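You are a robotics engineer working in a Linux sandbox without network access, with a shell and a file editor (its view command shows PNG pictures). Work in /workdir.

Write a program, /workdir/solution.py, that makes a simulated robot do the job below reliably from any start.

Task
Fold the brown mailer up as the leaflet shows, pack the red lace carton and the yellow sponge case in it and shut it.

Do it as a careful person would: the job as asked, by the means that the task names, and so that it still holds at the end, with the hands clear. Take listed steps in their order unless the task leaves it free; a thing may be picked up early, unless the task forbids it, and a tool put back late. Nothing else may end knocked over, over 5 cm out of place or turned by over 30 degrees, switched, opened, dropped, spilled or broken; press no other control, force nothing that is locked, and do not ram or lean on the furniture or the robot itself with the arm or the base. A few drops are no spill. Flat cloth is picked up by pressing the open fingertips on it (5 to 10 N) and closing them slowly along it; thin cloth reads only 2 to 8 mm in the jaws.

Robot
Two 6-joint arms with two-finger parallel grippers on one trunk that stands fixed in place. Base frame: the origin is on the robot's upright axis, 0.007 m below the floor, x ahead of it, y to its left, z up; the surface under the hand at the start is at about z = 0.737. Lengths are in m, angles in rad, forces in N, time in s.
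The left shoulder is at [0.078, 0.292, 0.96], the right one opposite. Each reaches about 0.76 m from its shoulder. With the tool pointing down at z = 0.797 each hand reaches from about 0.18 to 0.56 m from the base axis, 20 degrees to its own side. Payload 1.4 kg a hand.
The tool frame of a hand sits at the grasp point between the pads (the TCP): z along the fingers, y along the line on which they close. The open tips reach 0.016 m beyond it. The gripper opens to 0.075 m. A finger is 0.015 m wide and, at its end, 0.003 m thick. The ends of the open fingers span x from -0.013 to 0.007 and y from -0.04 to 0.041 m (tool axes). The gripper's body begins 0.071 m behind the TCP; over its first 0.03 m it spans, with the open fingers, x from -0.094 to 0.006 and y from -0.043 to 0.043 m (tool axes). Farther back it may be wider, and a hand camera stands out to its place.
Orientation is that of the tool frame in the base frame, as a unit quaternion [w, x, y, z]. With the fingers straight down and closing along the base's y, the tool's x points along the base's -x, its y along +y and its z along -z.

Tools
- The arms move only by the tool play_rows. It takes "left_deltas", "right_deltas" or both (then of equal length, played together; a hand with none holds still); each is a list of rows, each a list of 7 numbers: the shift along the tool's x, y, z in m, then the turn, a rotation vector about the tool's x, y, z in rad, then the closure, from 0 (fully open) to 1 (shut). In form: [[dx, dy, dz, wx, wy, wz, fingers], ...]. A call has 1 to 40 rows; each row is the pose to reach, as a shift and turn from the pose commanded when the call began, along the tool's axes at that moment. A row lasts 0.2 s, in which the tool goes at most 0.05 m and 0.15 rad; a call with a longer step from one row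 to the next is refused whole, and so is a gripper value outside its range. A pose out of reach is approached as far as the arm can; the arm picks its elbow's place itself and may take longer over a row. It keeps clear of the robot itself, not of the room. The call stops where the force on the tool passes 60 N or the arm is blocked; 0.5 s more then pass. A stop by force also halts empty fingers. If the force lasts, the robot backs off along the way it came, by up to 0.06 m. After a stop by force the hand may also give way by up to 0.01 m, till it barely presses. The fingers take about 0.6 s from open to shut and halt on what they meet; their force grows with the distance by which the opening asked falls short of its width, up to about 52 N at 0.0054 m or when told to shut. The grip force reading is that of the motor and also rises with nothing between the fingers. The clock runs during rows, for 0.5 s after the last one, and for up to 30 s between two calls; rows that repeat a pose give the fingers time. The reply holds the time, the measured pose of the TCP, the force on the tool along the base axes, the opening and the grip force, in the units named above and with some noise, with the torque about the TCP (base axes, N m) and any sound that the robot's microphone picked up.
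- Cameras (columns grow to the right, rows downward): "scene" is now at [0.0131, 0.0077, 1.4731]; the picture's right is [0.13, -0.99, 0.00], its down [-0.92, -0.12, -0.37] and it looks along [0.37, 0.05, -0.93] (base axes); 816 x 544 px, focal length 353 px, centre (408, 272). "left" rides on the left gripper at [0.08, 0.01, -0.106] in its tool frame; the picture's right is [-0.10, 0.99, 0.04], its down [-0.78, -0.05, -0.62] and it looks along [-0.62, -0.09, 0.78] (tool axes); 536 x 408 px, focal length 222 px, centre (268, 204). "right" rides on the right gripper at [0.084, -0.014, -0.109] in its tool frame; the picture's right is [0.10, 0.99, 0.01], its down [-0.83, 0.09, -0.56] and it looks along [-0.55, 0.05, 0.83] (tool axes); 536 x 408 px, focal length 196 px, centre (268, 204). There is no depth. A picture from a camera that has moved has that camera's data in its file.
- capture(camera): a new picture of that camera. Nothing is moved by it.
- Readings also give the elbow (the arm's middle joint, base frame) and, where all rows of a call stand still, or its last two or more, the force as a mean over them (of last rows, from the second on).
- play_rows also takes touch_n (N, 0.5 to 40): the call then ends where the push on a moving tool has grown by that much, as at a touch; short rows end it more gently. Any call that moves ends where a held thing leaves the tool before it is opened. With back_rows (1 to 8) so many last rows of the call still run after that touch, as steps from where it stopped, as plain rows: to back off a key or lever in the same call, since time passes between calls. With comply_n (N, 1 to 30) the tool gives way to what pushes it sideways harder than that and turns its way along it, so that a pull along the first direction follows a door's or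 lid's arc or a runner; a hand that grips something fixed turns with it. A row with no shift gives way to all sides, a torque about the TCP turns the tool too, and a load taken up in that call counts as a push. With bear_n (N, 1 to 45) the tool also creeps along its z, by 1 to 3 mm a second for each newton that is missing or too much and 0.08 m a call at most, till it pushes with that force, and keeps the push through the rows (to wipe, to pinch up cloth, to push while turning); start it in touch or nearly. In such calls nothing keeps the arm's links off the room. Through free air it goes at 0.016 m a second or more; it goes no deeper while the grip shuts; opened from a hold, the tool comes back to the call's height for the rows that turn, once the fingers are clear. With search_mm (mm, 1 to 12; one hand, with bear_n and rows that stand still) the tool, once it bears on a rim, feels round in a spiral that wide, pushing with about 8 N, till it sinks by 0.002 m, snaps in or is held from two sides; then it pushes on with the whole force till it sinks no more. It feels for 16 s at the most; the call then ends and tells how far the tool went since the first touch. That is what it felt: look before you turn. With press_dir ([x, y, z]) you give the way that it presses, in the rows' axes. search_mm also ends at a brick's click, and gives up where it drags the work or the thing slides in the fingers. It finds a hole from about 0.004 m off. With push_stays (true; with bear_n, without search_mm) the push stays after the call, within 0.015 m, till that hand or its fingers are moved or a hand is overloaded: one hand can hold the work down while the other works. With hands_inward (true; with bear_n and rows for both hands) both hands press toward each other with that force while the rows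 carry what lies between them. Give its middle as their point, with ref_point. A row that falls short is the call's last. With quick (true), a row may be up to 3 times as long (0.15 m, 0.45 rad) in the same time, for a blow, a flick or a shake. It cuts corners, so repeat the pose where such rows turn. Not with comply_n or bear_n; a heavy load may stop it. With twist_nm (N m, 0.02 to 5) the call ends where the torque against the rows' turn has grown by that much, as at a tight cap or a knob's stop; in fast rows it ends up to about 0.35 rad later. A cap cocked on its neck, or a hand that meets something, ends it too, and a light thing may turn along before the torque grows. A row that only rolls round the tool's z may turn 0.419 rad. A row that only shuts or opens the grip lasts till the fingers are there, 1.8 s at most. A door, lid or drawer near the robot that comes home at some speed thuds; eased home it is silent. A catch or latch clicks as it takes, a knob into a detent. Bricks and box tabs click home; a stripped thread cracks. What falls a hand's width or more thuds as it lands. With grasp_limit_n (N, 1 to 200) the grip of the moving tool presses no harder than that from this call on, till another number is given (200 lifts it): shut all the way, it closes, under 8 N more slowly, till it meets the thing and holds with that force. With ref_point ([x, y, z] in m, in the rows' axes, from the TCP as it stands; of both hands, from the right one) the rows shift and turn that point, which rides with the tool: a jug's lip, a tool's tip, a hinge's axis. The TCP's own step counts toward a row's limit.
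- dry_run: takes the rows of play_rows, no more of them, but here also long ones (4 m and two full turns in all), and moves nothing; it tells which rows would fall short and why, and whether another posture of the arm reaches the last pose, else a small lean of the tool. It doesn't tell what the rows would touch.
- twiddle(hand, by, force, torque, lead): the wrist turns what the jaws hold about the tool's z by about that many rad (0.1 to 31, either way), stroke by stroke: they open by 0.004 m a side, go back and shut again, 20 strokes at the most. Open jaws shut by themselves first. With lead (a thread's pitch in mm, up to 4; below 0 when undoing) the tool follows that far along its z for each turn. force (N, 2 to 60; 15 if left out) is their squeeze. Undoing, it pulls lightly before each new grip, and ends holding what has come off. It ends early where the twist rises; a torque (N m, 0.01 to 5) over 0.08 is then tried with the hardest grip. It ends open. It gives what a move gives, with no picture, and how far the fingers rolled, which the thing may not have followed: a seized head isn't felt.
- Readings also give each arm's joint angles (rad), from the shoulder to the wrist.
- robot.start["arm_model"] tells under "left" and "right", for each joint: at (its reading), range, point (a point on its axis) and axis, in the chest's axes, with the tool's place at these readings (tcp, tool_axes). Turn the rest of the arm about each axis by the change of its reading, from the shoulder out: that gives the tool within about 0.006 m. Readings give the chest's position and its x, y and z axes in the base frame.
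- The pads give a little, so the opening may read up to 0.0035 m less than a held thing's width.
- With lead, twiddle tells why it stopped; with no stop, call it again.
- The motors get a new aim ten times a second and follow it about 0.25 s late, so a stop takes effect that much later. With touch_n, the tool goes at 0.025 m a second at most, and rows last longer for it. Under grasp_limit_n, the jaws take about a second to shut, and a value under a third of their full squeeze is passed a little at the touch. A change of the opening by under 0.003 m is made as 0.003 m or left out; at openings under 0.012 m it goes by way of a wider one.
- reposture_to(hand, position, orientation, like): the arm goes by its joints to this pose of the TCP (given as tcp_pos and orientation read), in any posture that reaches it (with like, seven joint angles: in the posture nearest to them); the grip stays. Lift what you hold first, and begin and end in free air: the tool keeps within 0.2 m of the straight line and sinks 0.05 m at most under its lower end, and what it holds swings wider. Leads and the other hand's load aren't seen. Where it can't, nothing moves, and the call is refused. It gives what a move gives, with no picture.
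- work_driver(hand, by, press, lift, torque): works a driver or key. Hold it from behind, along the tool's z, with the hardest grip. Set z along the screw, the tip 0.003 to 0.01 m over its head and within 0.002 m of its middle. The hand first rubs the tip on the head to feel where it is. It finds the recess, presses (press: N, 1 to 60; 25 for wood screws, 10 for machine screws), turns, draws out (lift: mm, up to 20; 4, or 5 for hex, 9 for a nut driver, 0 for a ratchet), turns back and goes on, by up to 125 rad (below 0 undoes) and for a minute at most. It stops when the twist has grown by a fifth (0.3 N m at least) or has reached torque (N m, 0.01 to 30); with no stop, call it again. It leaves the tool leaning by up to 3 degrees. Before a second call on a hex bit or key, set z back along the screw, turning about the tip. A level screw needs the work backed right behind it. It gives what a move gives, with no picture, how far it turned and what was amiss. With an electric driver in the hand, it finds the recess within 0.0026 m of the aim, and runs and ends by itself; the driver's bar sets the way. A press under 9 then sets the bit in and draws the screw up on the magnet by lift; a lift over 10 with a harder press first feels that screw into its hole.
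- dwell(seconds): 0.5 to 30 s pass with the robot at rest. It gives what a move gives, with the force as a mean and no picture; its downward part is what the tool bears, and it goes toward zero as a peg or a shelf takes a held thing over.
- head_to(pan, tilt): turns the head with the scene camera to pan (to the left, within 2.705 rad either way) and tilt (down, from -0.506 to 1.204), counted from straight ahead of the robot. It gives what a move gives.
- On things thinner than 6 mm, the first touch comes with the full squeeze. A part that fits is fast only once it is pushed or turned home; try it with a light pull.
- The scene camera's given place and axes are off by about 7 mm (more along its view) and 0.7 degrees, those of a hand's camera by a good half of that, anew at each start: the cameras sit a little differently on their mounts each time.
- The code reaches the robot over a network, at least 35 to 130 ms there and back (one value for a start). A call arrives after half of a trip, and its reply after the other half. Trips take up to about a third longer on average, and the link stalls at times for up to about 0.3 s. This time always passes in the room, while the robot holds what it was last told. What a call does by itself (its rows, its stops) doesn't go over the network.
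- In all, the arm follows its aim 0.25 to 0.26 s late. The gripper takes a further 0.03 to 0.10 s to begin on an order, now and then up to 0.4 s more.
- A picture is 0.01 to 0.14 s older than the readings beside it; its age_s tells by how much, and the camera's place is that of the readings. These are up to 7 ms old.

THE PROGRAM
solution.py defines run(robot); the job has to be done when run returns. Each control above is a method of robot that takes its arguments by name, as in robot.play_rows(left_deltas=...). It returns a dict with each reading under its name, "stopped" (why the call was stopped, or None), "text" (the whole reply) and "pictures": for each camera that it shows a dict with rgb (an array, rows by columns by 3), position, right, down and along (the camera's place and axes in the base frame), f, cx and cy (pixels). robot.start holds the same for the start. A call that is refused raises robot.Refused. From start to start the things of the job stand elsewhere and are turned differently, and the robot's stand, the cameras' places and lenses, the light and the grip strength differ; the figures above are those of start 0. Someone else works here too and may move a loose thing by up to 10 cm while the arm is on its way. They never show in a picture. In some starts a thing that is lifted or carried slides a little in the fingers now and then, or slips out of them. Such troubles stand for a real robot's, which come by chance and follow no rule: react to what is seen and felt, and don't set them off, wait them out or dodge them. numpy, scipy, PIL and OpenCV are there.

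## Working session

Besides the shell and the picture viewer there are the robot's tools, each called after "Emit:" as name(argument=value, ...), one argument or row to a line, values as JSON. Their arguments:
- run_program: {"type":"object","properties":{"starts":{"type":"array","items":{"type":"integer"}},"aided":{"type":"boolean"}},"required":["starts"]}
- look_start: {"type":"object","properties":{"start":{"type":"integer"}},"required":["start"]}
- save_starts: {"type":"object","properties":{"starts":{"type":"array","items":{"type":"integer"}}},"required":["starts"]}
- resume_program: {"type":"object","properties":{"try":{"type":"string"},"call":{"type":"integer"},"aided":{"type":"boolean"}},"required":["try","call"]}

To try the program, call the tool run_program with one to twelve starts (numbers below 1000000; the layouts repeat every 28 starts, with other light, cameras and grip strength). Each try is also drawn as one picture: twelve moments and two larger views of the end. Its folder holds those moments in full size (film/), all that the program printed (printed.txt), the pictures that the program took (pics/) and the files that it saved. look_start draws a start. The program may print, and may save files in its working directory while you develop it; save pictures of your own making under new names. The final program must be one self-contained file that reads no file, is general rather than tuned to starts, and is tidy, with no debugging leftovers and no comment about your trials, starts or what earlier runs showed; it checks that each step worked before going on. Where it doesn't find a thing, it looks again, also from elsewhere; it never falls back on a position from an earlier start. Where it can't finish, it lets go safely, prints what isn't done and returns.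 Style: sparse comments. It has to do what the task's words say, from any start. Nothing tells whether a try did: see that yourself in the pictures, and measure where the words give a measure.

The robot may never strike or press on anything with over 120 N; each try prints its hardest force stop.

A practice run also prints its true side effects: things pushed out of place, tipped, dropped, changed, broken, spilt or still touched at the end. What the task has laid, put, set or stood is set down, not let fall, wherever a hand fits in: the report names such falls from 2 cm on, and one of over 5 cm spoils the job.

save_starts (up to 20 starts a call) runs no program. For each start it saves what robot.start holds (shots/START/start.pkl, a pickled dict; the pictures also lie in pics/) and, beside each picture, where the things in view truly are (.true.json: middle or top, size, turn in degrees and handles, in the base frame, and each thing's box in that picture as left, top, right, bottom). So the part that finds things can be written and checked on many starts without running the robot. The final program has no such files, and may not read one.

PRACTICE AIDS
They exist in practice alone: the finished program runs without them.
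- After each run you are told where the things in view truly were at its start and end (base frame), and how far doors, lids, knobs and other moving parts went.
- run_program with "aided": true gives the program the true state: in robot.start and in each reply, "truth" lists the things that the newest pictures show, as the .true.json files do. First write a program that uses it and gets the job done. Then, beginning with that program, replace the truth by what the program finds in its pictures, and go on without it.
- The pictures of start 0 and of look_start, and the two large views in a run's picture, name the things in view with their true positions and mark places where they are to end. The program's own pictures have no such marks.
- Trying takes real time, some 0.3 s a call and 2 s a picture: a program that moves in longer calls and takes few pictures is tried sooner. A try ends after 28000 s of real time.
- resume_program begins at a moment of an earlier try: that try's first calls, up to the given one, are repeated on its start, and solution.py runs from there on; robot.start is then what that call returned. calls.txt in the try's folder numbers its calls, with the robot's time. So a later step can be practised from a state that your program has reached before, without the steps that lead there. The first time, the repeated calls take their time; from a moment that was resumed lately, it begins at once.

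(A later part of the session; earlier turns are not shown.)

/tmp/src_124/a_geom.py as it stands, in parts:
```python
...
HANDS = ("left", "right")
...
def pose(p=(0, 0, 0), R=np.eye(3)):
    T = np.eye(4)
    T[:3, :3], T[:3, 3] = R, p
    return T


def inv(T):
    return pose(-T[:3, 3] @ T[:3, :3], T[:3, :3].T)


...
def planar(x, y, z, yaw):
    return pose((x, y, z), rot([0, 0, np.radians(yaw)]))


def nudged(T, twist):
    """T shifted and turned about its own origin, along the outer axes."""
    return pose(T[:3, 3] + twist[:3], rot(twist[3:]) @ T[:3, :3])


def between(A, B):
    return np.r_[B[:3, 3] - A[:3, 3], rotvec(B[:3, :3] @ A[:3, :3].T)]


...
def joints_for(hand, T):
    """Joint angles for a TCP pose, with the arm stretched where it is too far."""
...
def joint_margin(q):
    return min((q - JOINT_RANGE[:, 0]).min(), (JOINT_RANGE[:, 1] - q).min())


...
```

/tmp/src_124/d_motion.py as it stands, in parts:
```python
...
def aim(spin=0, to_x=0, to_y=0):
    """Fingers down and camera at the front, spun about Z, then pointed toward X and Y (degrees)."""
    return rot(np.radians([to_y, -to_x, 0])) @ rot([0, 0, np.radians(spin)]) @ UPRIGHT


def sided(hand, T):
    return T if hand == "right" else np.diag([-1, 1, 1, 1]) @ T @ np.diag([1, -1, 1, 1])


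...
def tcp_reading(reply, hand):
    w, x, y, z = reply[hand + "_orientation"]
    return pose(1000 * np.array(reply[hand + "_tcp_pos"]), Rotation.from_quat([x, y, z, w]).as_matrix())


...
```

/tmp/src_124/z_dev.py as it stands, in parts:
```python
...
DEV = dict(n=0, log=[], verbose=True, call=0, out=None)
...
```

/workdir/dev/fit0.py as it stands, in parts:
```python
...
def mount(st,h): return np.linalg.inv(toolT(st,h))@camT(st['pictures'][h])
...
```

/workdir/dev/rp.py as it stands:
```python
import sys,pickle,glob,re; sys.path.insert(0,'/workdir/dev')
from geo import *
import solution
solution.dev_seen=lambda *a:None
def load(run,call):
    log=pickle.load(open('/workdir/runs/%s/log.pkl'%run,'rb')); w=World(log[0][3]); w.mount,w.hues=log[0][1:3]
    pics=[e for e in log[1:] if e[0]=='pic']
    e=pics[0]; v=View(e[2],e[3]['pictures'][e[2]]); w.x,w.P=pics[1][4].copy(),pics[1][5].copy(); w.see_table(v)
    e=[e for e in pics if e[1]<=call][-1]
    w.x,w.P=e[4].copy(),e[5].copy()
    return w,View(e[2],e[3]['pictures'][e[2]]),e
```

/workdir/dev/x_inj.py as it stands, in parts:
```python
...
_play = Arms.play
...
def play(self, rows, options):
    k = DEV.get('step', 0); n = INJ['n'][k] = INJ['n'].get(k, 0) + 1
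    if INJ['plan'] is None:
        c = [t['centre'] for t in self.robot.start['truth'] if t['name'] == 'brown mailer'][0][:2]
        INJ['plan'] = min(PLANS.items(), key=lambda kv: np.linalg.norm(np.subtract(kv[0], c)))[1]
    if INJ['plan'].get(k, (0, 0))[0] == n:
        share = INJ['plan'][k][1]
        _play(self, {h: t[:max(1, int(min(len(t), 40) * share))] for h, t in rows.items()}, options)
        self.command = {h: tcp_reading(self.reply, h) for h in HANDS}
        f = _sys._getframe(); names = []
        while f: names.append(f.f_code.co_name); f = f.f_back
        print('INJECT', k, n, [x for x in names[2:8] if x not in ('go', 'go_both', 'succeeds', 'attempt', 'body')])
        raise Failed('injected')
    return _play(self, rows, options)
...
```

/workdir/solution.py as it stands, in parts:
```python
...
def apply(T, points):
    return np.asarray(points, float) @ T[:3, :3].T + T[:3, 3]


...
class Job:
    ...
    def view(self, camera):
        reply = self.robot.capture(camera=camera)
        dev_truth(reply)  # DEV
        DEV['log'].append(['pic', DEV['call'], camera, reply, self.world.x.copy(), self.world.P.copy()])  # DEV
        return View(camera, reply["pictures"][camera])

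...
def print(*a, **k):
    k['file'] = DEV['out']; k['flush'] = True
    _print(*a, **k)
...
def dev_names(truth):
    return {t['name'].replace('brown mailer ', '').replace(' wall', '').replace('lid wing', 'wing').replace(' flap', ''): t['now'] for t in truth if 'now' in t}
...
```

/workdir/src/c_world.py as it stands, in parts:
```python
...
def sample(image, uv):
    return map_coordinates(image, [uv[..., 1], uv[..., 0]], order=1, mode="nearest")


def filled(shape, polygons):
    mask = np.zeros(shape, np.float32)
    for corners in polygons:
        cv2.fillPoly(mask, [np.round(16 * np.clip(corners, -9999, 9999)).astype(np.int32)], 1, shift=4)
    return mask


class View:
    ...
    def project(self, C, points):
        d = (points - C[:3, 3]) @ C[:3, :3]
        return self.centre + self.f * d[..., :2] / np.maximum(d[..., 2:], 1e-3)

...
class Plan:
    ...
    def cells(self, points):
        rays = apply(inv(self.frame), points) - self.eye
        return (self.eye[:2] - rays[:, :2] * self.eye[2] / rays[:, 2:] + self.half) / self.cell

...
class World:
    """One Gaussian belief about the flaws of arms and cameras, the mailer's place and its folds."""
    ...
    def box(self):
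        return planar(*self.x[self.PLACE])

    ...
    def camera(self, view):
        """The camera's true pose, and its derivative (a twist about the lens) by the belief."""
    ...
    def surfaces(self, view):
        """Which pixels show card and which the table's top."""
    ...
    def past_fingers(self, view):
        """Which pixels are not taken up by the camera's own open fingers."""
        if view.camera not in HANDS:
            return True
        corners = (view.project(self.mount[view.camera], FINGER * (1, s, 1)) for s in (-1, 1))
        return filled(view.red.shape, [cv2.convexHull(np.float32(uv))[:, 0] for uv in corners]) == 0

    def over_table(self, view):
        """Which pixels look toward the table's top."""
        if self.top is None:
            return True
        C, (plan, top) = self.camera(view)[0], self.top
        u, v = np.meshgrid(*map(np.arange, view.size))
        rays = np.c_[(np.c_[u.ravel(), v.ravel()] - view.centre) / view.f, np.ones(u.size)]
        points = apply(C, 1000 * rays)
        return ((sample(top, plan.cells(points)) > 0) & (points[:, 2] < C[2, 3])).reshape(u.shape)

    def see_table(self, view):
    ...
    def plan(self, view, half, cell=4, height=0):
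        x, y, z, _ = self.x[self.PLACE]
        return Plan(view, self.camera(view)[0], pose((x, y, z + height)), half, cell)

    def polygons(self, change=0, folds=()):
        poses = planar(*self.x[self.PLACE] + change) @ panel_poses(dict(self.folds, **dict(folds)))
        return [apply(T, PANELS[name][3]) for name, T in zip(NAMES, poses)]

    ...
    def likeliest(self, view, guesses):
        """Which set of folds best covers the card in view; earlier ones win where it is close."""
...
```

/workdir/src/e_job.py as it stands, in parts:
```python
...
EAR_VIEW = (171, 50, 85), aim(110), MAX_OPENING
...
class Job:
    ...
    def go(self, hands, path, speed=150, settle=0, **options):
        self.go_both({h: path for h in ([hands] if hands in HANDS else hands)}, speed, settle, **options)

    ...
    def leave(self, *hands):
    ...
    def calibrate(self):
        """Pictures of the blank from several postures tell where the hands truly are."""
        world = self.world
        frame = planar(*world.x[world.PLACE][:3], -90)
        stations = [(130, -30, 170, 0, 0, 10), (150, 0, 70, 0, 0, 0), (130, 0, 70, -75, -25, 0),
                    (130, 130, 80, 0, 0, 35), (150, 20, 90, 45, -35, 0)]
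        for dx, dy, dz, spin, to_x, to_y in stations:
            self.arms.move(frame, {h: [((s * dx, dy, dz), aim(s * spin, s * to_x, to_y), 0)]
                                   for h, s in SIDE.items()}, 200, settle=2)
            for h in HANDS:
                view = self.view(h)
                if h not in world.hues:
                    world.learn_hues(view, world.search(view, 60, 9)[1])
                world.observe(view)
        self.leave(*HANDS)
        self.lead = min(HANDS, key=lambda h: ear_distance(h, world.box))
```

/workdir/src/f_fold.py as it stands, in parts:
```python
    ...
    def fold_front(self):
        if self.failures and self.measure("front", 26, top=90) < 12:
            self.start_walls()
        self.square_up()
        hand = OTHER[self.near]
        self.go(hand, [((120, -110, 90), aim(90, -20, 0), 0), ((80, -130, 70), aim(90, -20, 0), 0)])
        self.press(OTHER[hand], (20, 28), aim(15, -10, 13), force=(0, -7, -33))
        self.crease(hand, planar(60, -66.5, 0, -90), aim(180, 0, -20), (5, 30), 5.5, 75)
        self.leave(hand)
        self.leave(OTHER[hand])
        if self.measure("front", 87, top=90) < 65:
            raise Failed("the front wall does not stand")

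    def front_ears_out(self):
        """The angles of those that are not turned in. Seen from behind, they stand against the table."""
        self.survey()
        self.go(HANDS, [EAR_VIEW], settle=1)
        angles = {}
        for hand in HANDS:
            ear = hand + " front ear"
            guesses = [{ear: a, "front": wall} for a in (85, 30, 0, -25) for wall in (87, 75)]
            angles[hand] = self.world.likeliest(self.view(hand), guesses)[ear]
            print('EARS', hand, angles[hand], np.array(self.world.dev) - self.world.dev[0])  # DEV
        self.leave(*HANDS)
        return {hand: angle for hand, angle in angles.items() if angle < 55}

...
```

```bash
cd /workdir && cat > dev/earv.py <<'E'
import sys,pickle; sys.path.insert(0,'/workdir'); sys.path.insert(0,'/workdir/dev')
from rp import *
import cv2, numpy as np
ims=[]
for run in sys.argv[1:]:
    log=pickle.load(open('/workdir/runs/%s/log.pkl'%run,'rb'))
    c7=int([l for l in open('/workdir/runs/%s/log.txt'%run) if l.startswith('== 7')][0].split()[-1])
    for e in [e for e in log[1:] if e[0]=='pic' and e[1]>c7 and e[2]=='right'][:1]:
        w,v,_=load(run,e[1]); C=w.camera(v)[0]; card,table=w.surfaces(v)
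        im=v.rgb.copy(); m=(im*0.5).astype(np.uint8); m[card]=(200,120,0); m[table]=(0,110,110)
        for name,P in zip(solution.NAMES,w.polygons(0,{'front':87,e[2]+' front ear':0})):
            for x in (im,m): cv2.polylines(x,[np.int32(np.clip(v.project(C,P),-9999,9999))],True,(255,255,0) if 'front' in name else (255,0,255),1)
        ims.append(np.hstack([im,m]))
cv2.imwrite('/tmp/earv.jpg',np.vstack(ims)[...,::-1])
E
python3 dev/earv.py 140_start298 140_start292
```

```text
(no output)
```

View /tmp/earv.jpg

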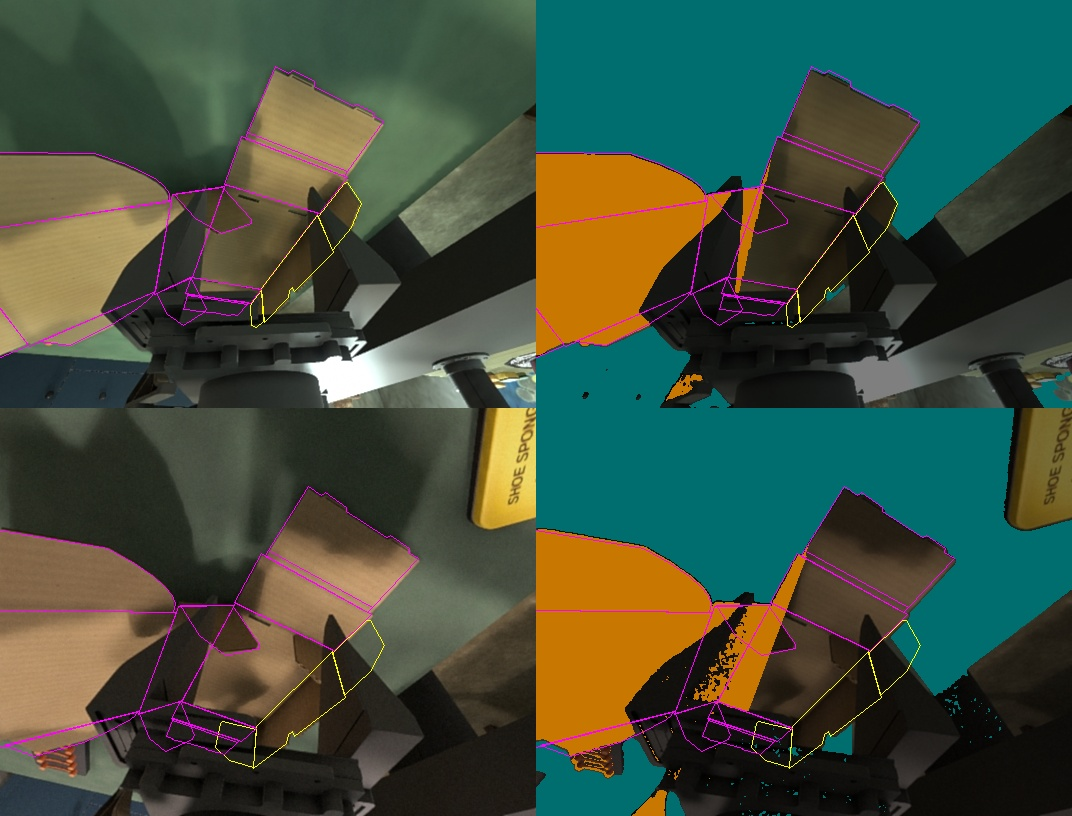

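```bash
cd /workdir && cp solution.py /tmp/old_dev.py && python3 - <<'E'
p='/workdir/src/c_world.py'; s=open(p).read()
a='''        rays = np.c_[(np.c_[u.ravel(), v.ravel()] - view.centre) / view.f, np.ones(u.size)]
        points = apply(C, 1000 * rays)
        return ((sample(top, plan.cells(points)) > 0) & (points[:, 2] < C[2, 3])).reshape(u.shape)
'''
b='''        rays = np.c_[(np.c_[u.ravel(), v.ravel()] - view.centre) / view.f, np.ones(u.size)] @ C[:3, :3].T
        points = C[:3, 3] + rays * (plan.frame[2, 3] - C[2, 3]) / np.minimum(rays[:, 2:], -1e-3)
        return ((sample(top, plan.cells(points)) > 0) & (rays[:, 2] < 0)).reshape(u.shape)
'''
assert a in s; open(p,'w').write(s.replace(a,b))
E
dev/build.sh x_tmp.py; cat > dev/cmpmask.py <<'E'
import sys,pickle,glob; sys.path[:0]=['/workdir','/workdir/dev','/tmp']
from rp import *
import numpy as np, old_dev
from multiprocessing import Pool
new=solution.World.over_table
def one(d):
    run=d.split('/')[-1]; out=[]
    try:
        log=pickle.load(open(d+'/log.pkl','rb')); c=int([l for l in open(d+'/log.txt') if l.startswith('== 15')][0].split()[-1])
    except Exception: return out
    for e in [e for e in log[1:] if e[0]=='pic' and e[1]>c and e[2]!='scene']:
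        f=solution.dev_names(e[3].get('truth',[]))
        if 'lid' not in f or f['lid']<20 or [x for x in log[1:] if x[0]=='pic'][0][1]>5: continue
        w,v,_=load(run,e[1]); r=[]
        for fn in (old_dev.World.over_table,new):
            solution.World.over_table=fn
            g=w.likeliest(v,[{"lid":86,"tuck":93}]+[{"lid": a, "tuck": t} for a in range(90, 9, -10) for t in (95, 78, 62, 45)])
            r+=[g['lid'],w.likeliest(v,[{"lid": a} for a in (90, 81, 75, 65)])['lid']]
        out.append((run,e[1],round(f['lid']),*r))
    return out
R=sum(Pool(6).map(one,sorted(glob.glob('/workdir/runs/1[0-3]*'))),[])
import builtins
builtins.print(len(R),'pictures;',sum(r[3:5]!=r[5:7] for r in R),'differ')
for r in [r for r in R if r[3:5]!=r[5:7]][:22]: builtins.print(*r)
E
python3 dev/cmpmask.py; dev/l2 140_start292 9 16 200 | grep -v "seen\|MOVED"
```

```text
39 pictures; 0 differ
== 9 lock the other side wall after call 166
#168 L [-111,-13,6] e[-6,-21,-19] F[-3,-4,13] w9 B0.4,0.0 -89.0 0 Louter=90
#169 R [101,-23,12] e[7,-22,-16] w6 Rfe=92
#170 R [99,-32,76] e[5,-16,-17] w75 Rfe=86
#171 L [-112,-13,7] e[-5,-21,-18] F[3,3,6] w8 B0.4,0.001 -89.0 6 Linner=89
#172 R [235,-10,4] e[8,-18,-12] w0 B0.401,0.002 -88.0 6 Rfe=69
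#173 L [-111,-15,5] e[0,-10,-11] F[-2,-3,18] w8 B0.401,0.001 -89.0 0 Router=3 Rtop=1 Rinner=1
#174 R [150,-5,94] e[4,-13,-17] w0 B0.401,0.002 -88.0 0 Router=-0 Rtop=28 Rinner=3
#175 R [96,-12,10] e[3,-20,-14] F[3,-5,12] w33 Rfe=82
#176 R [97,-11,7] e[-7,-21,-16] F[-6,2,0] w12 Rfe=92
#177 R [101,-10,7] e[-4,-20,-16] w2 B0.402,0.002 -88.0 0 
RETRY second_side the right side's tabs did not click
#178 L [-113,-17,-1] e[-2,-2,-6] F[-2,-7,32] w9 | R [101,-12,3] F[3,-8,26] w2 Linner=88
#179 L [-127,-48,10] e[-15,-20,-17] w54 B0.399,0.001 -86.0 0 Louter=90
```

```bash
cd /workdir && cat > /tmp/ev.py <<'E'
import sys,pickle,builtins; sys.path[:0]=['/workdir','/workdir/dev']
from rp import *
import numpy as np; S=solution
run='140_start298'; log=pickle.load(open('/workdir/runs/%s/log.pkl'%run,'rb'))
e=[e for e in log[1:] if e[0]=='pic' and e[1]>101 and e[2]=='right'][0]
w,v,_=load(run,e[1])
for p,spin,tx in [((171,50,85),110,0),((215,50,85),110,0),((215,70,70),110,0),((230,70,70),105,0),((200,70,70),105,15),((215,90,70),105,10)]:
    T=w.box@S.pose(p,S.aim(spin,tx))@S.inv(S.TIP); C=T@w.mount['right']; ok=w.past_fingers(v)
    cov=lambda a,f=87:S.filled(ok.shape,[v.project(C,P) for P in w.polygons(0,{'front':f,'right front ear':a})])>0
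    m=min(S.joint_margin(S.joints_for(h,S.planar(x,y,732,t)@S.sided(h,S.pose(p,S.aim(spin,tx)))@S.inv(S.TIP))) for x in (325,385,410) for y in (-105,0,105) for t in (-97,-90,-83) for h in S.HANDS)
    builtins.print(p,spin,tx,[int((cov(a)&~cov(85)&ok).sum()) for a in (0,30,45)],'wall75',int((cov(85,75)&~cov(85)&ok).sum()),'margin %.2f'%m)
E
python3 /tmp/ev.py
```

```text
(171, 50, 85) 110 0 [581, 0, 0] wall75 319 margin 0.19
(215, 50, 85) 110 0 [18, 19, 0] wall75 409 margin 0.08
(215, 70, 70) 110 0 [0, 0, 0] wall75 255 margin 0.09
(230, 70, 70) 105 0 [0, 0, 0] wall75 194 margin 0.14
(200, 70, 70) 105 15 [62, 0, 0] wall75 423 margin -0.03
(215, 90, 70) 105 10 [68, 0, 0] wall75 217 margin -0.13
```

```bash
cd /workdir && python3 - <<'E'
p='/workdir/dev/x_inj.py'; s=open(p).read()
a="        self.command = {h: tcp_reading(self.reply, h) for h in HANDS}\n"
assert a in s
open(p,'w').write(s.replace(a,"        _play(self, {h: [(nudged(self.command[h], between(self.command[h], tcp_reading(self.reply, h)) * u), self.opening[h]) for u in (1/3, 2/3, 1)] for h in HANDS}, {})\n"))
s=open('/tmp/ev.py').read()
a=s.index('[((171'); b=s.index(':\n',a)
open('/tmp/ev.py','w').write(s[:a]+'[((140,50,90),110,0),((120,50,95),110,0),((140,70,90),90,0),((140,70,90),105,0),((150,70,85),75,0),((150,70,90),100,15),((150,70,90),100,25),((130,60,100),100,10)]'+s[b:])
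E
python3 /tmp/ev.py
```

```text
(140, 50, 90) 110 0 [1678, 476, 80] wall75 305 margin 0.23
(120, 50, 95) 110 0 [2034, 788, 306] wall75 492 margin 0.10
(140, 70, 90) 90 0 [2432, 694, 156] wall75 606 margin -0.21
(140, 70, 90) 105 0 [2030, 729, 242] wall75 355 margin -0.21
(150, 70, 85) 75 0 [2798, 510, 1] wall75 1219 margin -0.21
(150, 70, 90) 100 15 [1871, 739, 303] wall75 379 margin -0.21
(150, 70, 90) 100 25 [1755, 698, 285] wall75 723 margin -0.29
(130, 60, 100) 100 10 [1812, 662, 256] wall75 363 margin -0.21
```

```bash
cd /workdir && python3 - <<'E'
p='/workdir/src/f_fold.py'; s=open(p).read()
def rep(a,b):
    global s
    assert s.count(a)==1,(s.count(a),a); s=s.replace(a,b)
rep('''        self.go(HANDS, [EAR_VIEW], settle=1)
        angles = {}
        for hand in HANDS:
''','''        angles = {}
        for hand in HANDS:
            self.go(hand, [EAR_VIEW], settle=1)
''')
rep('''  # DEV
        self.leave(*HANDS)
        return {hand: angle''','''  # DEV
            self.leave(hand)
        return {hand: angle''')
open(p,'w').write(s)
p='/workdir/src/e_job.py'; s=open(p).read()
rep('(171, 50, 85)','(120, 50, 97)'); open(p,'w').write(s)
E
(cat dev/x_inj.py; cat <<'E'
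PLANS = {(0.397, 0.002): {7: (7, .5), 8: (22, 1), 9: (21, 1)},
         (0.41, -0.029): {7: (2, 1), 8: (23, .5), 9: (8, .6)},
         (0.386, 0.013): {7: (4, .6), 8: (11, .5), 9: (7, .6)},
         (0.36, -0.061): {7: (5, .2), 8: (10, .7), 9: (13, 1)}}
E
) > dev/x_tmp.py; dev/build.sh x_tmp.py
```

```text
(no output)
```

Emit:
run_program(
  starts=[292,298,293,295],
  aided=true,
)

```text
start 292: the program ran to its end; ended at 392 s after 175 calls; force stops 0; side effects: none; picture: runs/141_start292/film.png
truly, at the start (base frame, m): brown mailer middle [0.397, 0.002, 0.733], turned -72.0 degrees; red lace carton middle [0.347, 0.332, 0.74], turned -83.0 degrees; brown mailer inside top [0.401, 0.003, 0.734], turned -72.0 degrees; yellow sponge case middle [0.35, -0.339, 0.74], turned -41.0 degrees; brown mailer left inner wall middle [0.331, 0.2, 0.733], turned to 0.0 degrees (shut 90.0, open 0.0); brown mailer left wall top middle [0.342, 0.168, 0.733], turned to 0.0 degrees (shut 90.0, open 0.0); brown mailer left outer wall middle [0.353, 0.135, 0.733], turned to 0.0 degrees (shut 90.0, open 0.0); brown mailer left back ear middle [0.446, 0.16, 0.733], turned to 0.0 degrees (shut 90.0, open 0.0); brown mailer right front ear middle [0.348, -0.157, 0.733], turned to -0.0 degrees (shut 90.0, open 0.0); brown mailer left front ear middle [0.263, 0.099, 0.733], turned to -0.0 degrees (shut 90.0, open 0.0); brown mailer front wall middle [0.304, -0.029, 0.733], turned to 0.0 degrees (shut 90.0, open 0.0); brown mailer right outer wall middle [0.441, -0.131, 0.733], turned to 0.0 degrees (shut 90.0, open 0.0); brown mailer right wall top middle [0.452, -0.164, 0.733], turned to 0.0 degrees (shut 90.0, open 0.0); brown mailer left lid wing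 middle [0.545, 0.178, 0.733], turned to 0.0 degrees (shut 90.0, open 0.0); brown mailer right inner wall middle [0.463, -0.197, 0.733], turned to 0.0 degrees (shut 90.0, open 0.0); brown mailer back wall middle [0.49, 0.033, 0.733], turned to -0.0 degrees (shut 90.0, open 0.0)
truly, at the end (base frame, m): brown mailer middle [0.269, 0.024, 0.733], turned -30.0 degrees; red lace carton middle [0.345, 0.336, 0.74], turned -85.0 degrees; brown mailer inside top [0.271, 0.028, 0.734], turned -30.0 degrees; yellow sponge case middle [0.35, -0.339, 0.74], turned -41.0 degrees; brown mailer left lid wing middle [0.253, 0.24, 0.795], turned to 0.1 degrees (shut 90.0, open 0.0); brown mailer right front ear middle [0.354, -0.095, 0.764], turned to 21.7 degrees (shut 90.0, open 0.0); brown mailer front wall middle [0.233, -0.039, 0.763], turned to 78.0 degrees (shut 90.0, open 0.0); brown mailer left back ear middle [0.215, 0.145, 0.773], turned to 87.0 degrees (shut 90.0, open 0.0); brown mailer right outer wall middle [0.391, -0.045, 0.733], turned to 0.3 degrees (shut 90.0, open 0.0); brown mailer lid middle [0.357, 0.179, 0.795], turned to -0.9 degrees (shut 90.0, open 0.0); brown mailer right wall top middle [0.421, -0.062, 0.733], turned to 0.3 degrees (shut 90.0, open 0.0); brown mailer tuck flap middle [0.398, 0.25, 0.839], turned to -0.0 degrees (shut 90.0, open 0.0); brown mailer left wall top middle [0.117, 0.111, 0.733], turned to 0.4 degrees (shut 90.0, open 0.0); brown mailer left inner wall middle [0.087, 0.128, 0.733], turned to 0.1 degrees (shut 90.0, open 0.0); brown mailer left outer wall middle [0.147, 0.094, 0.733], turned to 0.1 degrees (shut 90.0, open 0.0); brown mailer right inner wall middle [0.451, -0.079, 0.733], turned to 0.2 degrees (shut 90.0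, open 0.0)
truly, parts that move: brown mailer left inner wall turns from 90 (shut) to 0 (open) degrees: 0 at the start, 0 to 0.1 on the way, 0.1 at the end; brown mailer left wall top turns from 90 (shut) to 0 (open) degrees: 0 at the start, 0 to 0.4 on the way, 0.4 at the end; brown mailer left outer wall turns from 90 (shut) to 0 (open) degrees: 0 at the start, 0 to 0.9 on the way, 0.1 at the end; brown mailer left back ear turns from 90 (shut) to 0 (open) degrees: 0 at the start, 0 to 150.8 on the way, 87 at the end; brown mailer right front ear turns from 90 (shut) to 0 (open) degrees: -0 at the start, -61.3 to 84.1 on the way, 21.7 at the end; brown mailer left front ear turns from 90 (shut) to 0 (open) degrees: -0 at the start, -61.3 to -0 on the way, -7.2 at the end; brown mailer front wall turns from 90 (shut) to 0 (open) degrees: 0 at the start, 0 to 155.7 on the way, 78 at the end; brown mailer right outer wall turns from 90 (shut) to 0 (open) degrees: 0 at the start, -0.2 to 5.8 on the way, 0.3 at the end

start 298: the program ran to its end; ended at 696 s after 314 calls; force stops 0; side effects: none; picture: runs/141_start298/film.png
truly, at the start (base frame, m): brown mailer middle [0.41, -0.029, 0.739], turned -85.0 degrees; red lace carton middle [0.387, 0.351, 0.747], turned -153.0 degrees; brown mailer inside top [0.414, -0.029, 0.741], turned -85.0 degrees; yellow sponge case middle [0.389, -0.376, 0.747], turned 29.0 degrees; brown mailer left front ear middle [0.302, 0.097, 0.739], turned to -0.0 degrees (shut 90.0, open 0.0); brown mailer left outer wall middle [0.398, 0.11, 0.739], turned to 0.0 degrees (shut 90.0, open 0.0); brown mailer left wall top middle [0.395, 0.145, 0.739], turned to 0.0 degrees (shut 90.0, open 0.0); brown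 mailer right front ear middle [0.325, -0.172, 0.739], turned to -0.0 degrees (shut 90.0, open 0.0); brown mailer left inner wall middle [0.393, 0.179, 0.739], turned to 0.0 degrees (shut 90.0, open 0.0); brown mailer front wall middle [0.312, -0.037, 0.739], turned to 0.0 degrees (shut 90.0, open 0.0); brown mailer right outer wall middle [0.421, -0.169, 0.739], turned to 0.0 degrees (shut 90.0, open 0.0); brown mailer right wall top middle [0.424, -0.204, 0.739], turned to 0.0 degrees (shut 90.0, open 0.0); brown mailer left back ear middle [0.495, 0.113, 0.739], turned to 0.0 degrees (shut 90.0, open 0.0); brown mailer right inner wall middle [0.427, -0.238, 0.739], turned to 0.0 degrees (shut 90.0, open 0.0); brown mailer back wall middle [0.508, -0.021, 0.739], turned to -0.0 degrees (shut 90.0, open 0.0); brown mailer right back ear middle [0.517, -0.156, 0.739], turned to 0.0 degrees (shut 90.0, open 0.0)
truly, at the end (base frame, m): brown mailer left wall top middle [0.384, 0.129, 0.802], turned to 88.6 degrees (shut 90.0, open 0.0); brown mailer left outer wall middle [0.384, 0.132, 0.771], turned to 89.6 degrees (shut 90.0, open 0.0); brown mailer left inner wall middle [0.384, 0.125, 0.771], turned to 90.7 degrees (shut 90.0, open 0.0); brown mailer left lid wing middle [0.384, 0.119, 0.776], turned to 95.1 degrees (shut 90.0, open 0.0); brown mailer right wall top middle [0.392, -0.081, 0.802], turned to 93.1 degrees (shut 90.0, open 0.0); brown mailer right outer wall middle [0.392, -0.084, 0.771], turned to 89.6 degrees (shut 90.0, open 0.0); brown mailer right inner wall middle [0.392, -0.077, 0.771], turned to 86.3 degrees (shut 90.0, open 0.0); brown mailer right lid wing middle [0.391, -0.073, 0.776], turned to 89.0 degrees (shut 90.0, open 0.0);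 lace stud middle [0.649, 0.373, 0.754], turned -91.0 degrees; lace stud middle [0.647, 0.289, 0.754], turned -91.0 degrees; brown mailer lid middle [0.388, 0.024, 0.8], turned to 90.9 degrees (shut 90.0, open 0.0); brown mailer front wall middle [0.321, 0.021, 0.77], turned to 89.2 degrees (shut 90.0, open 0.0); brown mailer tuck flap middle [0.324, 0.022, 0.769], turned to 88.7 degrees (shut 90.0, open 0.0); red t-shirt middle [0.689, -0.379, 0.77], its own corners (two of the hem, then the upper outer ends) [[0.61, -0.381, 0.739], [0.682, -0.375, 0.739], [0.735, -0.478, 0.739], [0.636, -0.301, 0.739]], the middle of its top edge [0.772, -0.403, 0.743], 20% lying open; orange elastic lace middle [0.68, 0.372, 0.754]; orange elastic lace middle [0.679, 0.33, 0.754]
truly, parts that move: brown mailer left front ear turns from 90 (shut) to 0 (open) degrees: -0 at the start, -27.9 to 148.4 on the way, 89.6 at the end; brown mailer left outer wall turns from 90 (shut) to 0 (open) degrees: 0 at the start, 0 to 90.4 on the way, 89.6 at the end; brown mailer left wall top turns from 90 (shut) to 0 (open) degrees: 0 at the start, 0 to 98.9 on the way, 88.6 at the end; brown mailer right front ear turns from 90 (shut) to 0 (open) degrees: -0 at the start, -27.9 to 147.9 on the way, 89.6 at the end; brown mailer left inner wall turns from 90 (shut) to 0 (open) degrees: 0 at the start, 0 to 111.1 on the way, 90.7 at the end; brown mailer front wall turns from 90 (shut) to 0 (open) degrees: 0 at the start, 0 to 147 on the way, 89.2 at the end; brown mailer right outer wall turns from 90 (shut) to 0 (open) degrees: 0 at the start, 0 to 90.4 on the way, 89.6 at the end; brown mailer right wall top turns from 90 (shut) to 0 (open) degrees: 0 at the start, 0 to 99.4 on the way, 93.1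 at the end

start 293: the program ran to its end; ended at 708 s after 328 calls; force stops 0; side effects: none; picture: runs/141_start293/film.png
truly, at the start (base frame, m): brown mailer middle [0.386, 0.013, 0.733], turned -95.0 degrees; red lace carton middle [0.41, 0.41, 0.741], turned 165.0 degrees; brown mailer inside top [0.39, 0.013, 0.735], turned -95.0 degrees; yellow sponge case middle [0.406, -0.316, 0.741], turned -24.0 degrees; brown mailer left front ear middle [0.302, 0.156, 0.733], turned to -0.0 degrees (shut 90.0, open 0.0); brown mailer left outer wall middle [0.399, 0.152, 0.733], turned to 0.0 degrees (shut 90.0, open 0.0); brown mailer right front ear middle [0.278, -0.113, 0.733], turned to -0.0 degrees (shut 90.0, open 0.0); brown mailer left wall top middle [0.402, 0.187, 0.733], turned to 0.0 degrees (shut 90.0, open 0.0); brown mailer left inner wall middle [0.405, 0.221, 0.733], turned to 0.0 degrees (shut 90.0, open 0.0); brown mailer front wall middle [0.289, 0.022, 0.733], turned to 0.0 degrees (shut 90.0, open 0.0); brown mailer right outer wall middle [0.374, -0.126, 0.733], turned to 0.0 degrees (shut 90.0, open 0.0); brown mailer right wall top middle [0.371, -0.161, 0.733], turned to 0.0 degrees (shut 90.0, open 0.0); brown mailer right inner wall middle [0.368, -0.195, 0.733], turned to 0.0 degrees (shut 90.0, open 0.0); brown mailer left back ear middle [0.495, 0.139, 0.733], turned to 0.0 degrees (shut 90.0, open 0.0); brown mailer back wall middle [0.484, 0.004, 0.733], turned to -0.0 degrees (shut 90.0, open 0.0); brown mailer right back ear middle [0.471, -0.13, 0.733], turned to 0.0 degrees (shut 90.0, open 0.0)
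truly, at the end (base frame, m): red lace carton middle [0.397, 0.03, 0.744], turned 177.0 degrees; brown mailer right wall top middle [0.384, -0.116, 0.796], turned to 89.8 degrees (shut 90.0, open 0.0); brown mailer right outer wall middle [0.384, -0.119, 0.765], turned to 89.6 degrees (shut 90.0, open 0.0); brown mailer left wall top middle [0.389, 0.094, 0.796], turned to 91.8 degrees (shut 90.0, open 0.0); brown mailer right inner wall middle [0.384, -0.112, 0.765], turned to 89.5 degrees (shut 90.0, open 0.0); brown mailer right lid wing middle [0.384, -0.108, 0.77], turned to 90.1 degrees (shut 90.0, open 0.0); brown mailer left outer wall middle [0.389, 0.098, 0.765], turned to 89.6 degrees (shut 90.0, open 0.0); brown mailer left inner wall middle [0.389, 0.09, 0.765], turned to 87.5 degrees (shut 90.0, open 0.0); brown mailer left lid wing middle [0.389, 0.086, 0.77], turned to 90.3 degrees (shut 90.0, open 0.0); brown mailer lid middle [0.387, -0.011, 0.794], turned to 91.1 degrees (shut 90.0, open 0.0); brown mailer front wall middle [0.32, -0.009, 0.765], turned to 89.3 degrees (shut 90.0, open 0.0); brown mailer tuck flap middle [0.323, -0.009, 0.764], turned to 88.5 degrees (shut 90.0, open 0.0); lace stud middle [0.693, 0.408, 0.749], turned -91.0 degrees; lace stud middle [0.693, 0.366, 0.749], turned -91.0 degrees; lace stud middle [0.692, 0.324, 0.749], turned -91.0 degrees; lace stud middle [0.692, 0.282, 0.749], turned -91.0 degrees
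truly, parts that move: brown mailer left front ear turns from 90 (shut) to 0 (open) degrees: -0 at the start, -42.1 to 148.7 on the way, 89.6 at the end; brown mailer left outer wall turns from 90 (shut) to 0 (open) degrees: 0 at the start, 0 to 90.4 on the way, 89.6 at the end; brown mailer right front ear turns from 90 (shut) to 0 (open) degrees: -0 at the start, -42.1 to 148.2 on the way, 89.6 at the end; brown mailer left wall top turns from 90 (shut) to 0 (open) degrees: 0 at the start, 0 to 99.3 on the way, 91.8 at the end; brown mailer left inner wall turns from 90 (shut) to 0 (open) degrees: 0 at the start, 0 to 108.6 on the way, 87.5 at the end; brown mailer front wall turns from 90 (shut) to 0 (open) degrees: 0 at the start, 0 to 150.3 on the way, 89.3 at the end; brown mailer right outer wall turns from 90 (shut) to 0 (open) degrees: 0 at the start, -0.3 to 90.4 on the way, 89.6 at the end; brown mailer right wall top turns from 90 (shut) to 0 (open) degrees: 0 at the start, 0 to 98.9 on the way, 89.8 at the end

start 295: the program ran to its end; ended at 398 s after 181 calls; force stops 0; side effects: none; picture: runs/141_start295/film.png
truly, at the start (base frame, m): brown mailer middle [0.36, -0.061, 0.74], turned -104.0 degrees; red lace carton middle [0.371, 0.286, 0.747], turned 100.0 degrees; brown mailer inside top [0.364, -0.062, 0.741], turned -104.0 degrees; yellow sponge case middle [0.391, -0.431, 0.747], turned -21.0 degrees; brown mailer left front ear middle [0.297, 0.093, 0.74], turned to -0.0 degrees (shut 90.0, open 0.0); brown mailer left outer wall middle [0.393, 0.075, 0.74], turned to 0.0 degrees (shut 90.0, open 0.0); brown mailer left wall top middle [0.401, 0.109, 0.74], turned to 0.0 degrees (shut 90.0, open 0.0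); brown mailer left inner wall middle [0.409, 0.143, 0.74], turned to 0.0 degrees (shut 90.0, open 0.0); brown mailer right inner wall middle [0.311, -0.264, 0.74], turned to 0.0 degrees (shut 90.0, open 0.0); brown mailer right wall top middle [0.319, -0.231, 0.74], turned to 0.0 degrees (shut 90.0, open 0.0); brown mailer right outer wall middle [0.327, -0.197, 0.74], turned to 0.0 degrees (shut 90.0, open 0.0); brown mailer front wall middle [0.265, -0.038, 0.74], turned to 0.0 degrees (shut 90.0, open 0.0); brown mailer right back ear middle [0.422, -0.214, 0.74], turned to 0.0 degrees (shut 90.0, open 0.0); brown mailer left back ear middle [0.486, 0.048, 0.74], turned to 0.0 degrees (shut 90.0, open 0.0); brown mailer right front ear middle [0.234, -0.169, 0.74], turned to -0.0 degrees (shut 90.0, open 0.0); brown mailer back wall middle [0.455, -0.084, 0.74], turned to -0.0 degrees (shut 90.0, open 0.0)
truly, at the end (base frame, m): brown mailer middle [0.386, -0.144, 0.779], turned -89.0 degrees; red lace carton middle [0.371, 0.286, 0.747], turned 100.0 degrees; brown mailer inside top [0.39, -0.144, 0.778], turned -89.0 degrees; yellow sponge case middle [0.391, -0.431, 0.747], turned -21.0 degrees; brown mailer left inner wall middle [0.396, 0.062, 0.8], turned to 0.8 degrees (shut 90.0, open 0.0); brown mailer left wall top middle [0.391, 0.029, 0.792], turned to 1.5 degrees (shut 90.0, open 0.0); brown mailer right inner wall middle [0.392, -0.353, 0.781], turned to 0.2 degrees (shut 90.0, open 0.0); brown mailer right wall top middle [0.391, -0.319, 0.78], turned to 0.5 degrees (shut 90.0, open 0.0); brown mailer left outer wall middle [0.387, -0.005, 0.785], turned to 13.9 degrees (shut 90.0, open 0.0); brown mailer left front ear middle [0.371, -0.036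, 0.829], turned to 84.3 degrees (shut 90.0, open 0.0); brown mailer right outer wall middle [0.39, -0.284, 0.78], turned to 0.8 degrees (shut 90.0, open 0.0); brown mailer right front ear middle [0.376, -0.252, 0.83], turned to 85.1 degrees (shut 90.0, open 0.0); brown mailer left back ear middle [0.467, -0.035, 0.77], turned to 85.1 degrees (shut 90.0, open 0.0); brown mailer right back ear middle [0.472, -0.249, 0.771], turned to 85.5 degrees (shut 90.0, open 0.0); brown mailer left lid wing middle [0.566, -0.019, 0.74], turned to 0.2 degrees (shut 90.0, open 0.0); brown mailer front wall middle [0.348, -0.145, 0.845], turned to 84.5 degrees (shut 90.0, open 0.0)
truly, parts that move: brown mailer left front ear turns from 90 (shut) to 0 (open) degrees: -0 at the start, -46.7 to 147.9 on the way, 84.3 at the end; brown mailer left outer wall turns from 90 (shut) to 0 (open) degrees: 0 at the start, -0.2 to 37.4 on the way, 13.9 at the end; brown mailer left wall top turns from 90 (shut) to 0 (open) degrees: 0 at the start, 0 to 13.5 on the way, 1.5 at the end; brown mailer left inner wall turns from 90 (shut) to 0 (open) degrees: 0 at the start, 0 to 11.8 on the way, 0.8 at the end; brown mailer right inner wall turns from 90 (shut) to 0 (open) degrees: 0 at the start, 0 to 0.2 on the way, 0.2 at the end; brown mailer right wall top turns from 90 (shut) to 0 (open) degrees: 0 at the start, 0 to 0.5 on the way, 0.5 at the end; brown mailer right outer wall turns from 90 (shut) to 0 (open) degrees: 0 at the start, 0 to 5.6 on the way, 0.8 at the end; brown mailer front wall turns from 90 (shut) to 0 (open) degrees: 0 at the start, 0 to 151.5 on the way, 84.5 at the end
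```

```bash
cd /workdir && dev/inj 141 | uniq | head -70
```

```text
#### 141_start292
INJECT 7 7 ['turn_front_ears']
RETRY turn_front_ears the mailer is not seen where it should be
RETRY turn_front_ears a move fell short: out of reach
RETRY leave a move fell short: out of reach
RETRY turn_front_ears a move fell short: out of reach
RETRY leave a move fell short: out of reach
GAVE UP
#### 141_start293
INJECT 7 4 ['turn_front_ears']
EARS left 85 [    0   -57  -937 -1628 -2380 -2935 -2366 -2493]
EARS right 0 [   0  125  811 1385 1877 1557 1068 1150]
EARS left 85 [    0   -56  -922 -1581 -2325 -2809 -2316 -2440]
EARS right 85 [    0   -22  -642 -1196 -1796 -2299 -1993 -2117]
INJECT 8 11 ['roll_side', 'first_side']
INJECT 9 7 ['roll_side', 'second_side']
DONE
#### 141_start295
INJECT 7 5 ['turn_front_ears']
EARS left 85 [    0  -195  -614 -1254 -1701 -2280 -1926 -2352]
EARS right 30 [    0    25   611    72  -453  -988  -904 -1230]
EARS left 85 [    0  -176  -633 -1262 -1723 -2293 -1959 -2347]
EARS right 85 [    0   -78  -648 -1241 -1781 -2254 -1994 -2339]
INJECT 8 10 ['roll_side', 'first_side']
RETRY first_side the right hand does not hold the back ear
GAVE UP
#### 141_start298
INJECT 7 2 ['turn_front_ears', 'dev_run']
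EARS left 0 [   0  149 1121 1837 2434 1927 1195 1113]
EARS right 0 [   0   70  740 1253 1839 1406  857  670]
EARS left 85 [    0   -76  -869 -1663 -2355 -3025 -2681 -3032]
EARS right 85 [    0  -109  -640 -1216 -1823 -2350 -2128 -2427]
INJECT 8 23 ['bear', 'click_tabs', 'roll_side', 'first_side']
INJECT 9 8 ['roll_side', 'second_side']
DONE
```

```bash
cd /workdir && dev/l2 141_start292 6 200 190 | awk '/^== 7/{k=1} {a[NR]=$0} k&&!n{n=NR} END{for(i=n-9;i<n+9;i++)print a[i]}'; echo; dev/l2 141_start295 '8' 26 170 | tail -13; echo; for f in runs/1[0-4]*/log.txt; do awk '/^== 7/{print p; exit} /TRUE/{p=$0}' $f | grep -o 'front=[0-9]*\|[LR]fe=-\?[0-9]*' | tr '\n' ' '; awk '/^== 7/{print p; exit} /seen/{p=$0}' $f | grep -o 'front=[0-9]*\|[LR]fe=-\?[0-9]*' | sed 's/.*=//' | tr '\n' ' ' | sed 's/^/~ /'; echo; done | grep fe= | sort -t= -k3 -n | awk 'NR<8||NR%6==0'
```

```text
#111 L [-60,-142,6] w0 
#112 L [-64,-83,43] e[-5,-15,-11] w0 front=72
#113 L [-65,-35,22] e[-1,-8,-4] F[-1,-9,12] w0 B0.393,-0.006 -88.0 0 front=156 Lfe=-60 Rfe=-60
#114 L [-65,-35,22] e[-1,-8,-4] F[1,-8,10] w0 
#115 L [-65,-35,22] e[-1,-8,-4] F[0,-9,12] w0 
#116 L [-62,-107,88] w0 front=93 Lfe=-34 Rfe=-34
#117 L [-215,0,110] w0 
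#118 R [214,-19,111] w0 B0.388,-0.008 -88.0 0 
  seen 29 scene 273 of 450 [383.8  -8.9 729.2 -87.6] front=71 back=41 lid=-2 tuck=-1 Lbe=96 Lwing=-1 Louter=-2 Ltop=2 Rwing=-2 Router=-2 Rtop=1
== 7 turn the front ears in after call 119
#120 L [-139,-86,42] e[0,-24,4] F[-3,-4,11] w60 | R [140,-80,40] e[0,-18,2] F[2,-3,7] w60 B0.396,-0.007 -86.0 6 front=50 Lfe=-30
#121 L [-144,-103,43] e[-5,-40,5] F[-8,-7,20] w11 | R [147,-97,40] e[8,-35,2] F[9,-7,18] w6 B0.393,-0.009 -91.0 3 front=60 back=36 Lfe=-42 Rfe=-2 Router=3
#122 L [-76,-51,38] w0 | r [135,-69,43] e[-5,-7,5] F[5,-2,13] w4 B0.386,0.023 -78.0 0 front=66 Lfe=-7 Rfe=-10 Router=1
#123 L [-116,-35,39] w0 
#124 R [46,-40,51] e[-29,10,12] F[-12,3,34] w2 B0.271,0.028 -27.0 0 front=80 back=34 lid=-1 Rfe=84
#125 R [95,-23,50] e[-19,12,10] F[0,5,16] w2 B0.27,0.027 -27.0 0 front=79 Rfe=10
#126 L [-107,-35,39] w20 | R [102,-31,41] e[-5,2,2] w20 B0.269,0.025 -29.0 0 Rfe=12
#127 L [-107,-35,39] w20 | R [101,-31,41] w20 back=33

#141 L [-94,-16,92] w75 Lfe=85 Lbe=86
#142 R [109,34,38] w2 B0.391,-0.037 -84.0 6 Router=6
#143 L [-229,9,14] w0 | r [112,34,38] w2 B0.392,-0.044 -84.0 5 
#144 R [107,32,36] e[-3,18,18] F[2,-4,13] w2 B0.391,-0.042 -84.0 0 Louter=8 Ltop=5 Linner=4 Rbe=92 Router=1
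#145 L [-187,8,86] w0 Louter=36 Ltop=14 Linner=12
#146 L [-190,8,84] w0 | R [107,34,38] w2 Louter=37 Ltop=11 Linner=10
INJECT 8 10 ['roll_side', 'first_side']
RETRY first_side injected
#147 L [-193,8,83] w0 | R [107,34,39] w2 B0.392,-0.043 -84.0 1 Ltop=10 Linner=9 Rbe=94
#148 R [103,11,58] w47 B0.38,-0.067 -84.0 12 back=40 Louter=25 Ltop=5 Linner=4 Rbe=86 Router=3
#149 L [-208,-6,105] w0 B0.38,-0.075 -84.0 13 back=39 Louter=14 Ltop=2 Linner=1 Rfe=84 Router=1
#150 R [213,-30,110] w2 B0.385,-0.144 -88.0 35 front=84 back=37 Rfe=88
#151 L [-215,9,110] w0 B0.385,-0.144 -89.0 35 

Lfe=-35 Rfe=-35 ~ 75 -1 -1 
Lfe=-34 Rfe=-34 ~ 71 
Lfe=-31 Rfe=-31 ~ 68 
Lfe=-30 Rfe=-30 ~ 69 
Lfe=-28 Rfe=-28 ~ 69 
Lfe=-24 Rfe=-24 ~ 68 
Lfe=-24 Rfe=-24 ~ 69 
Lfe=-21 Rfe=-21 ~ 69 
Lfe=-17 Rfe=-17 ~ 77 -2 
Lfe=-13 Rfe=-13 ~ 70 -2 
```

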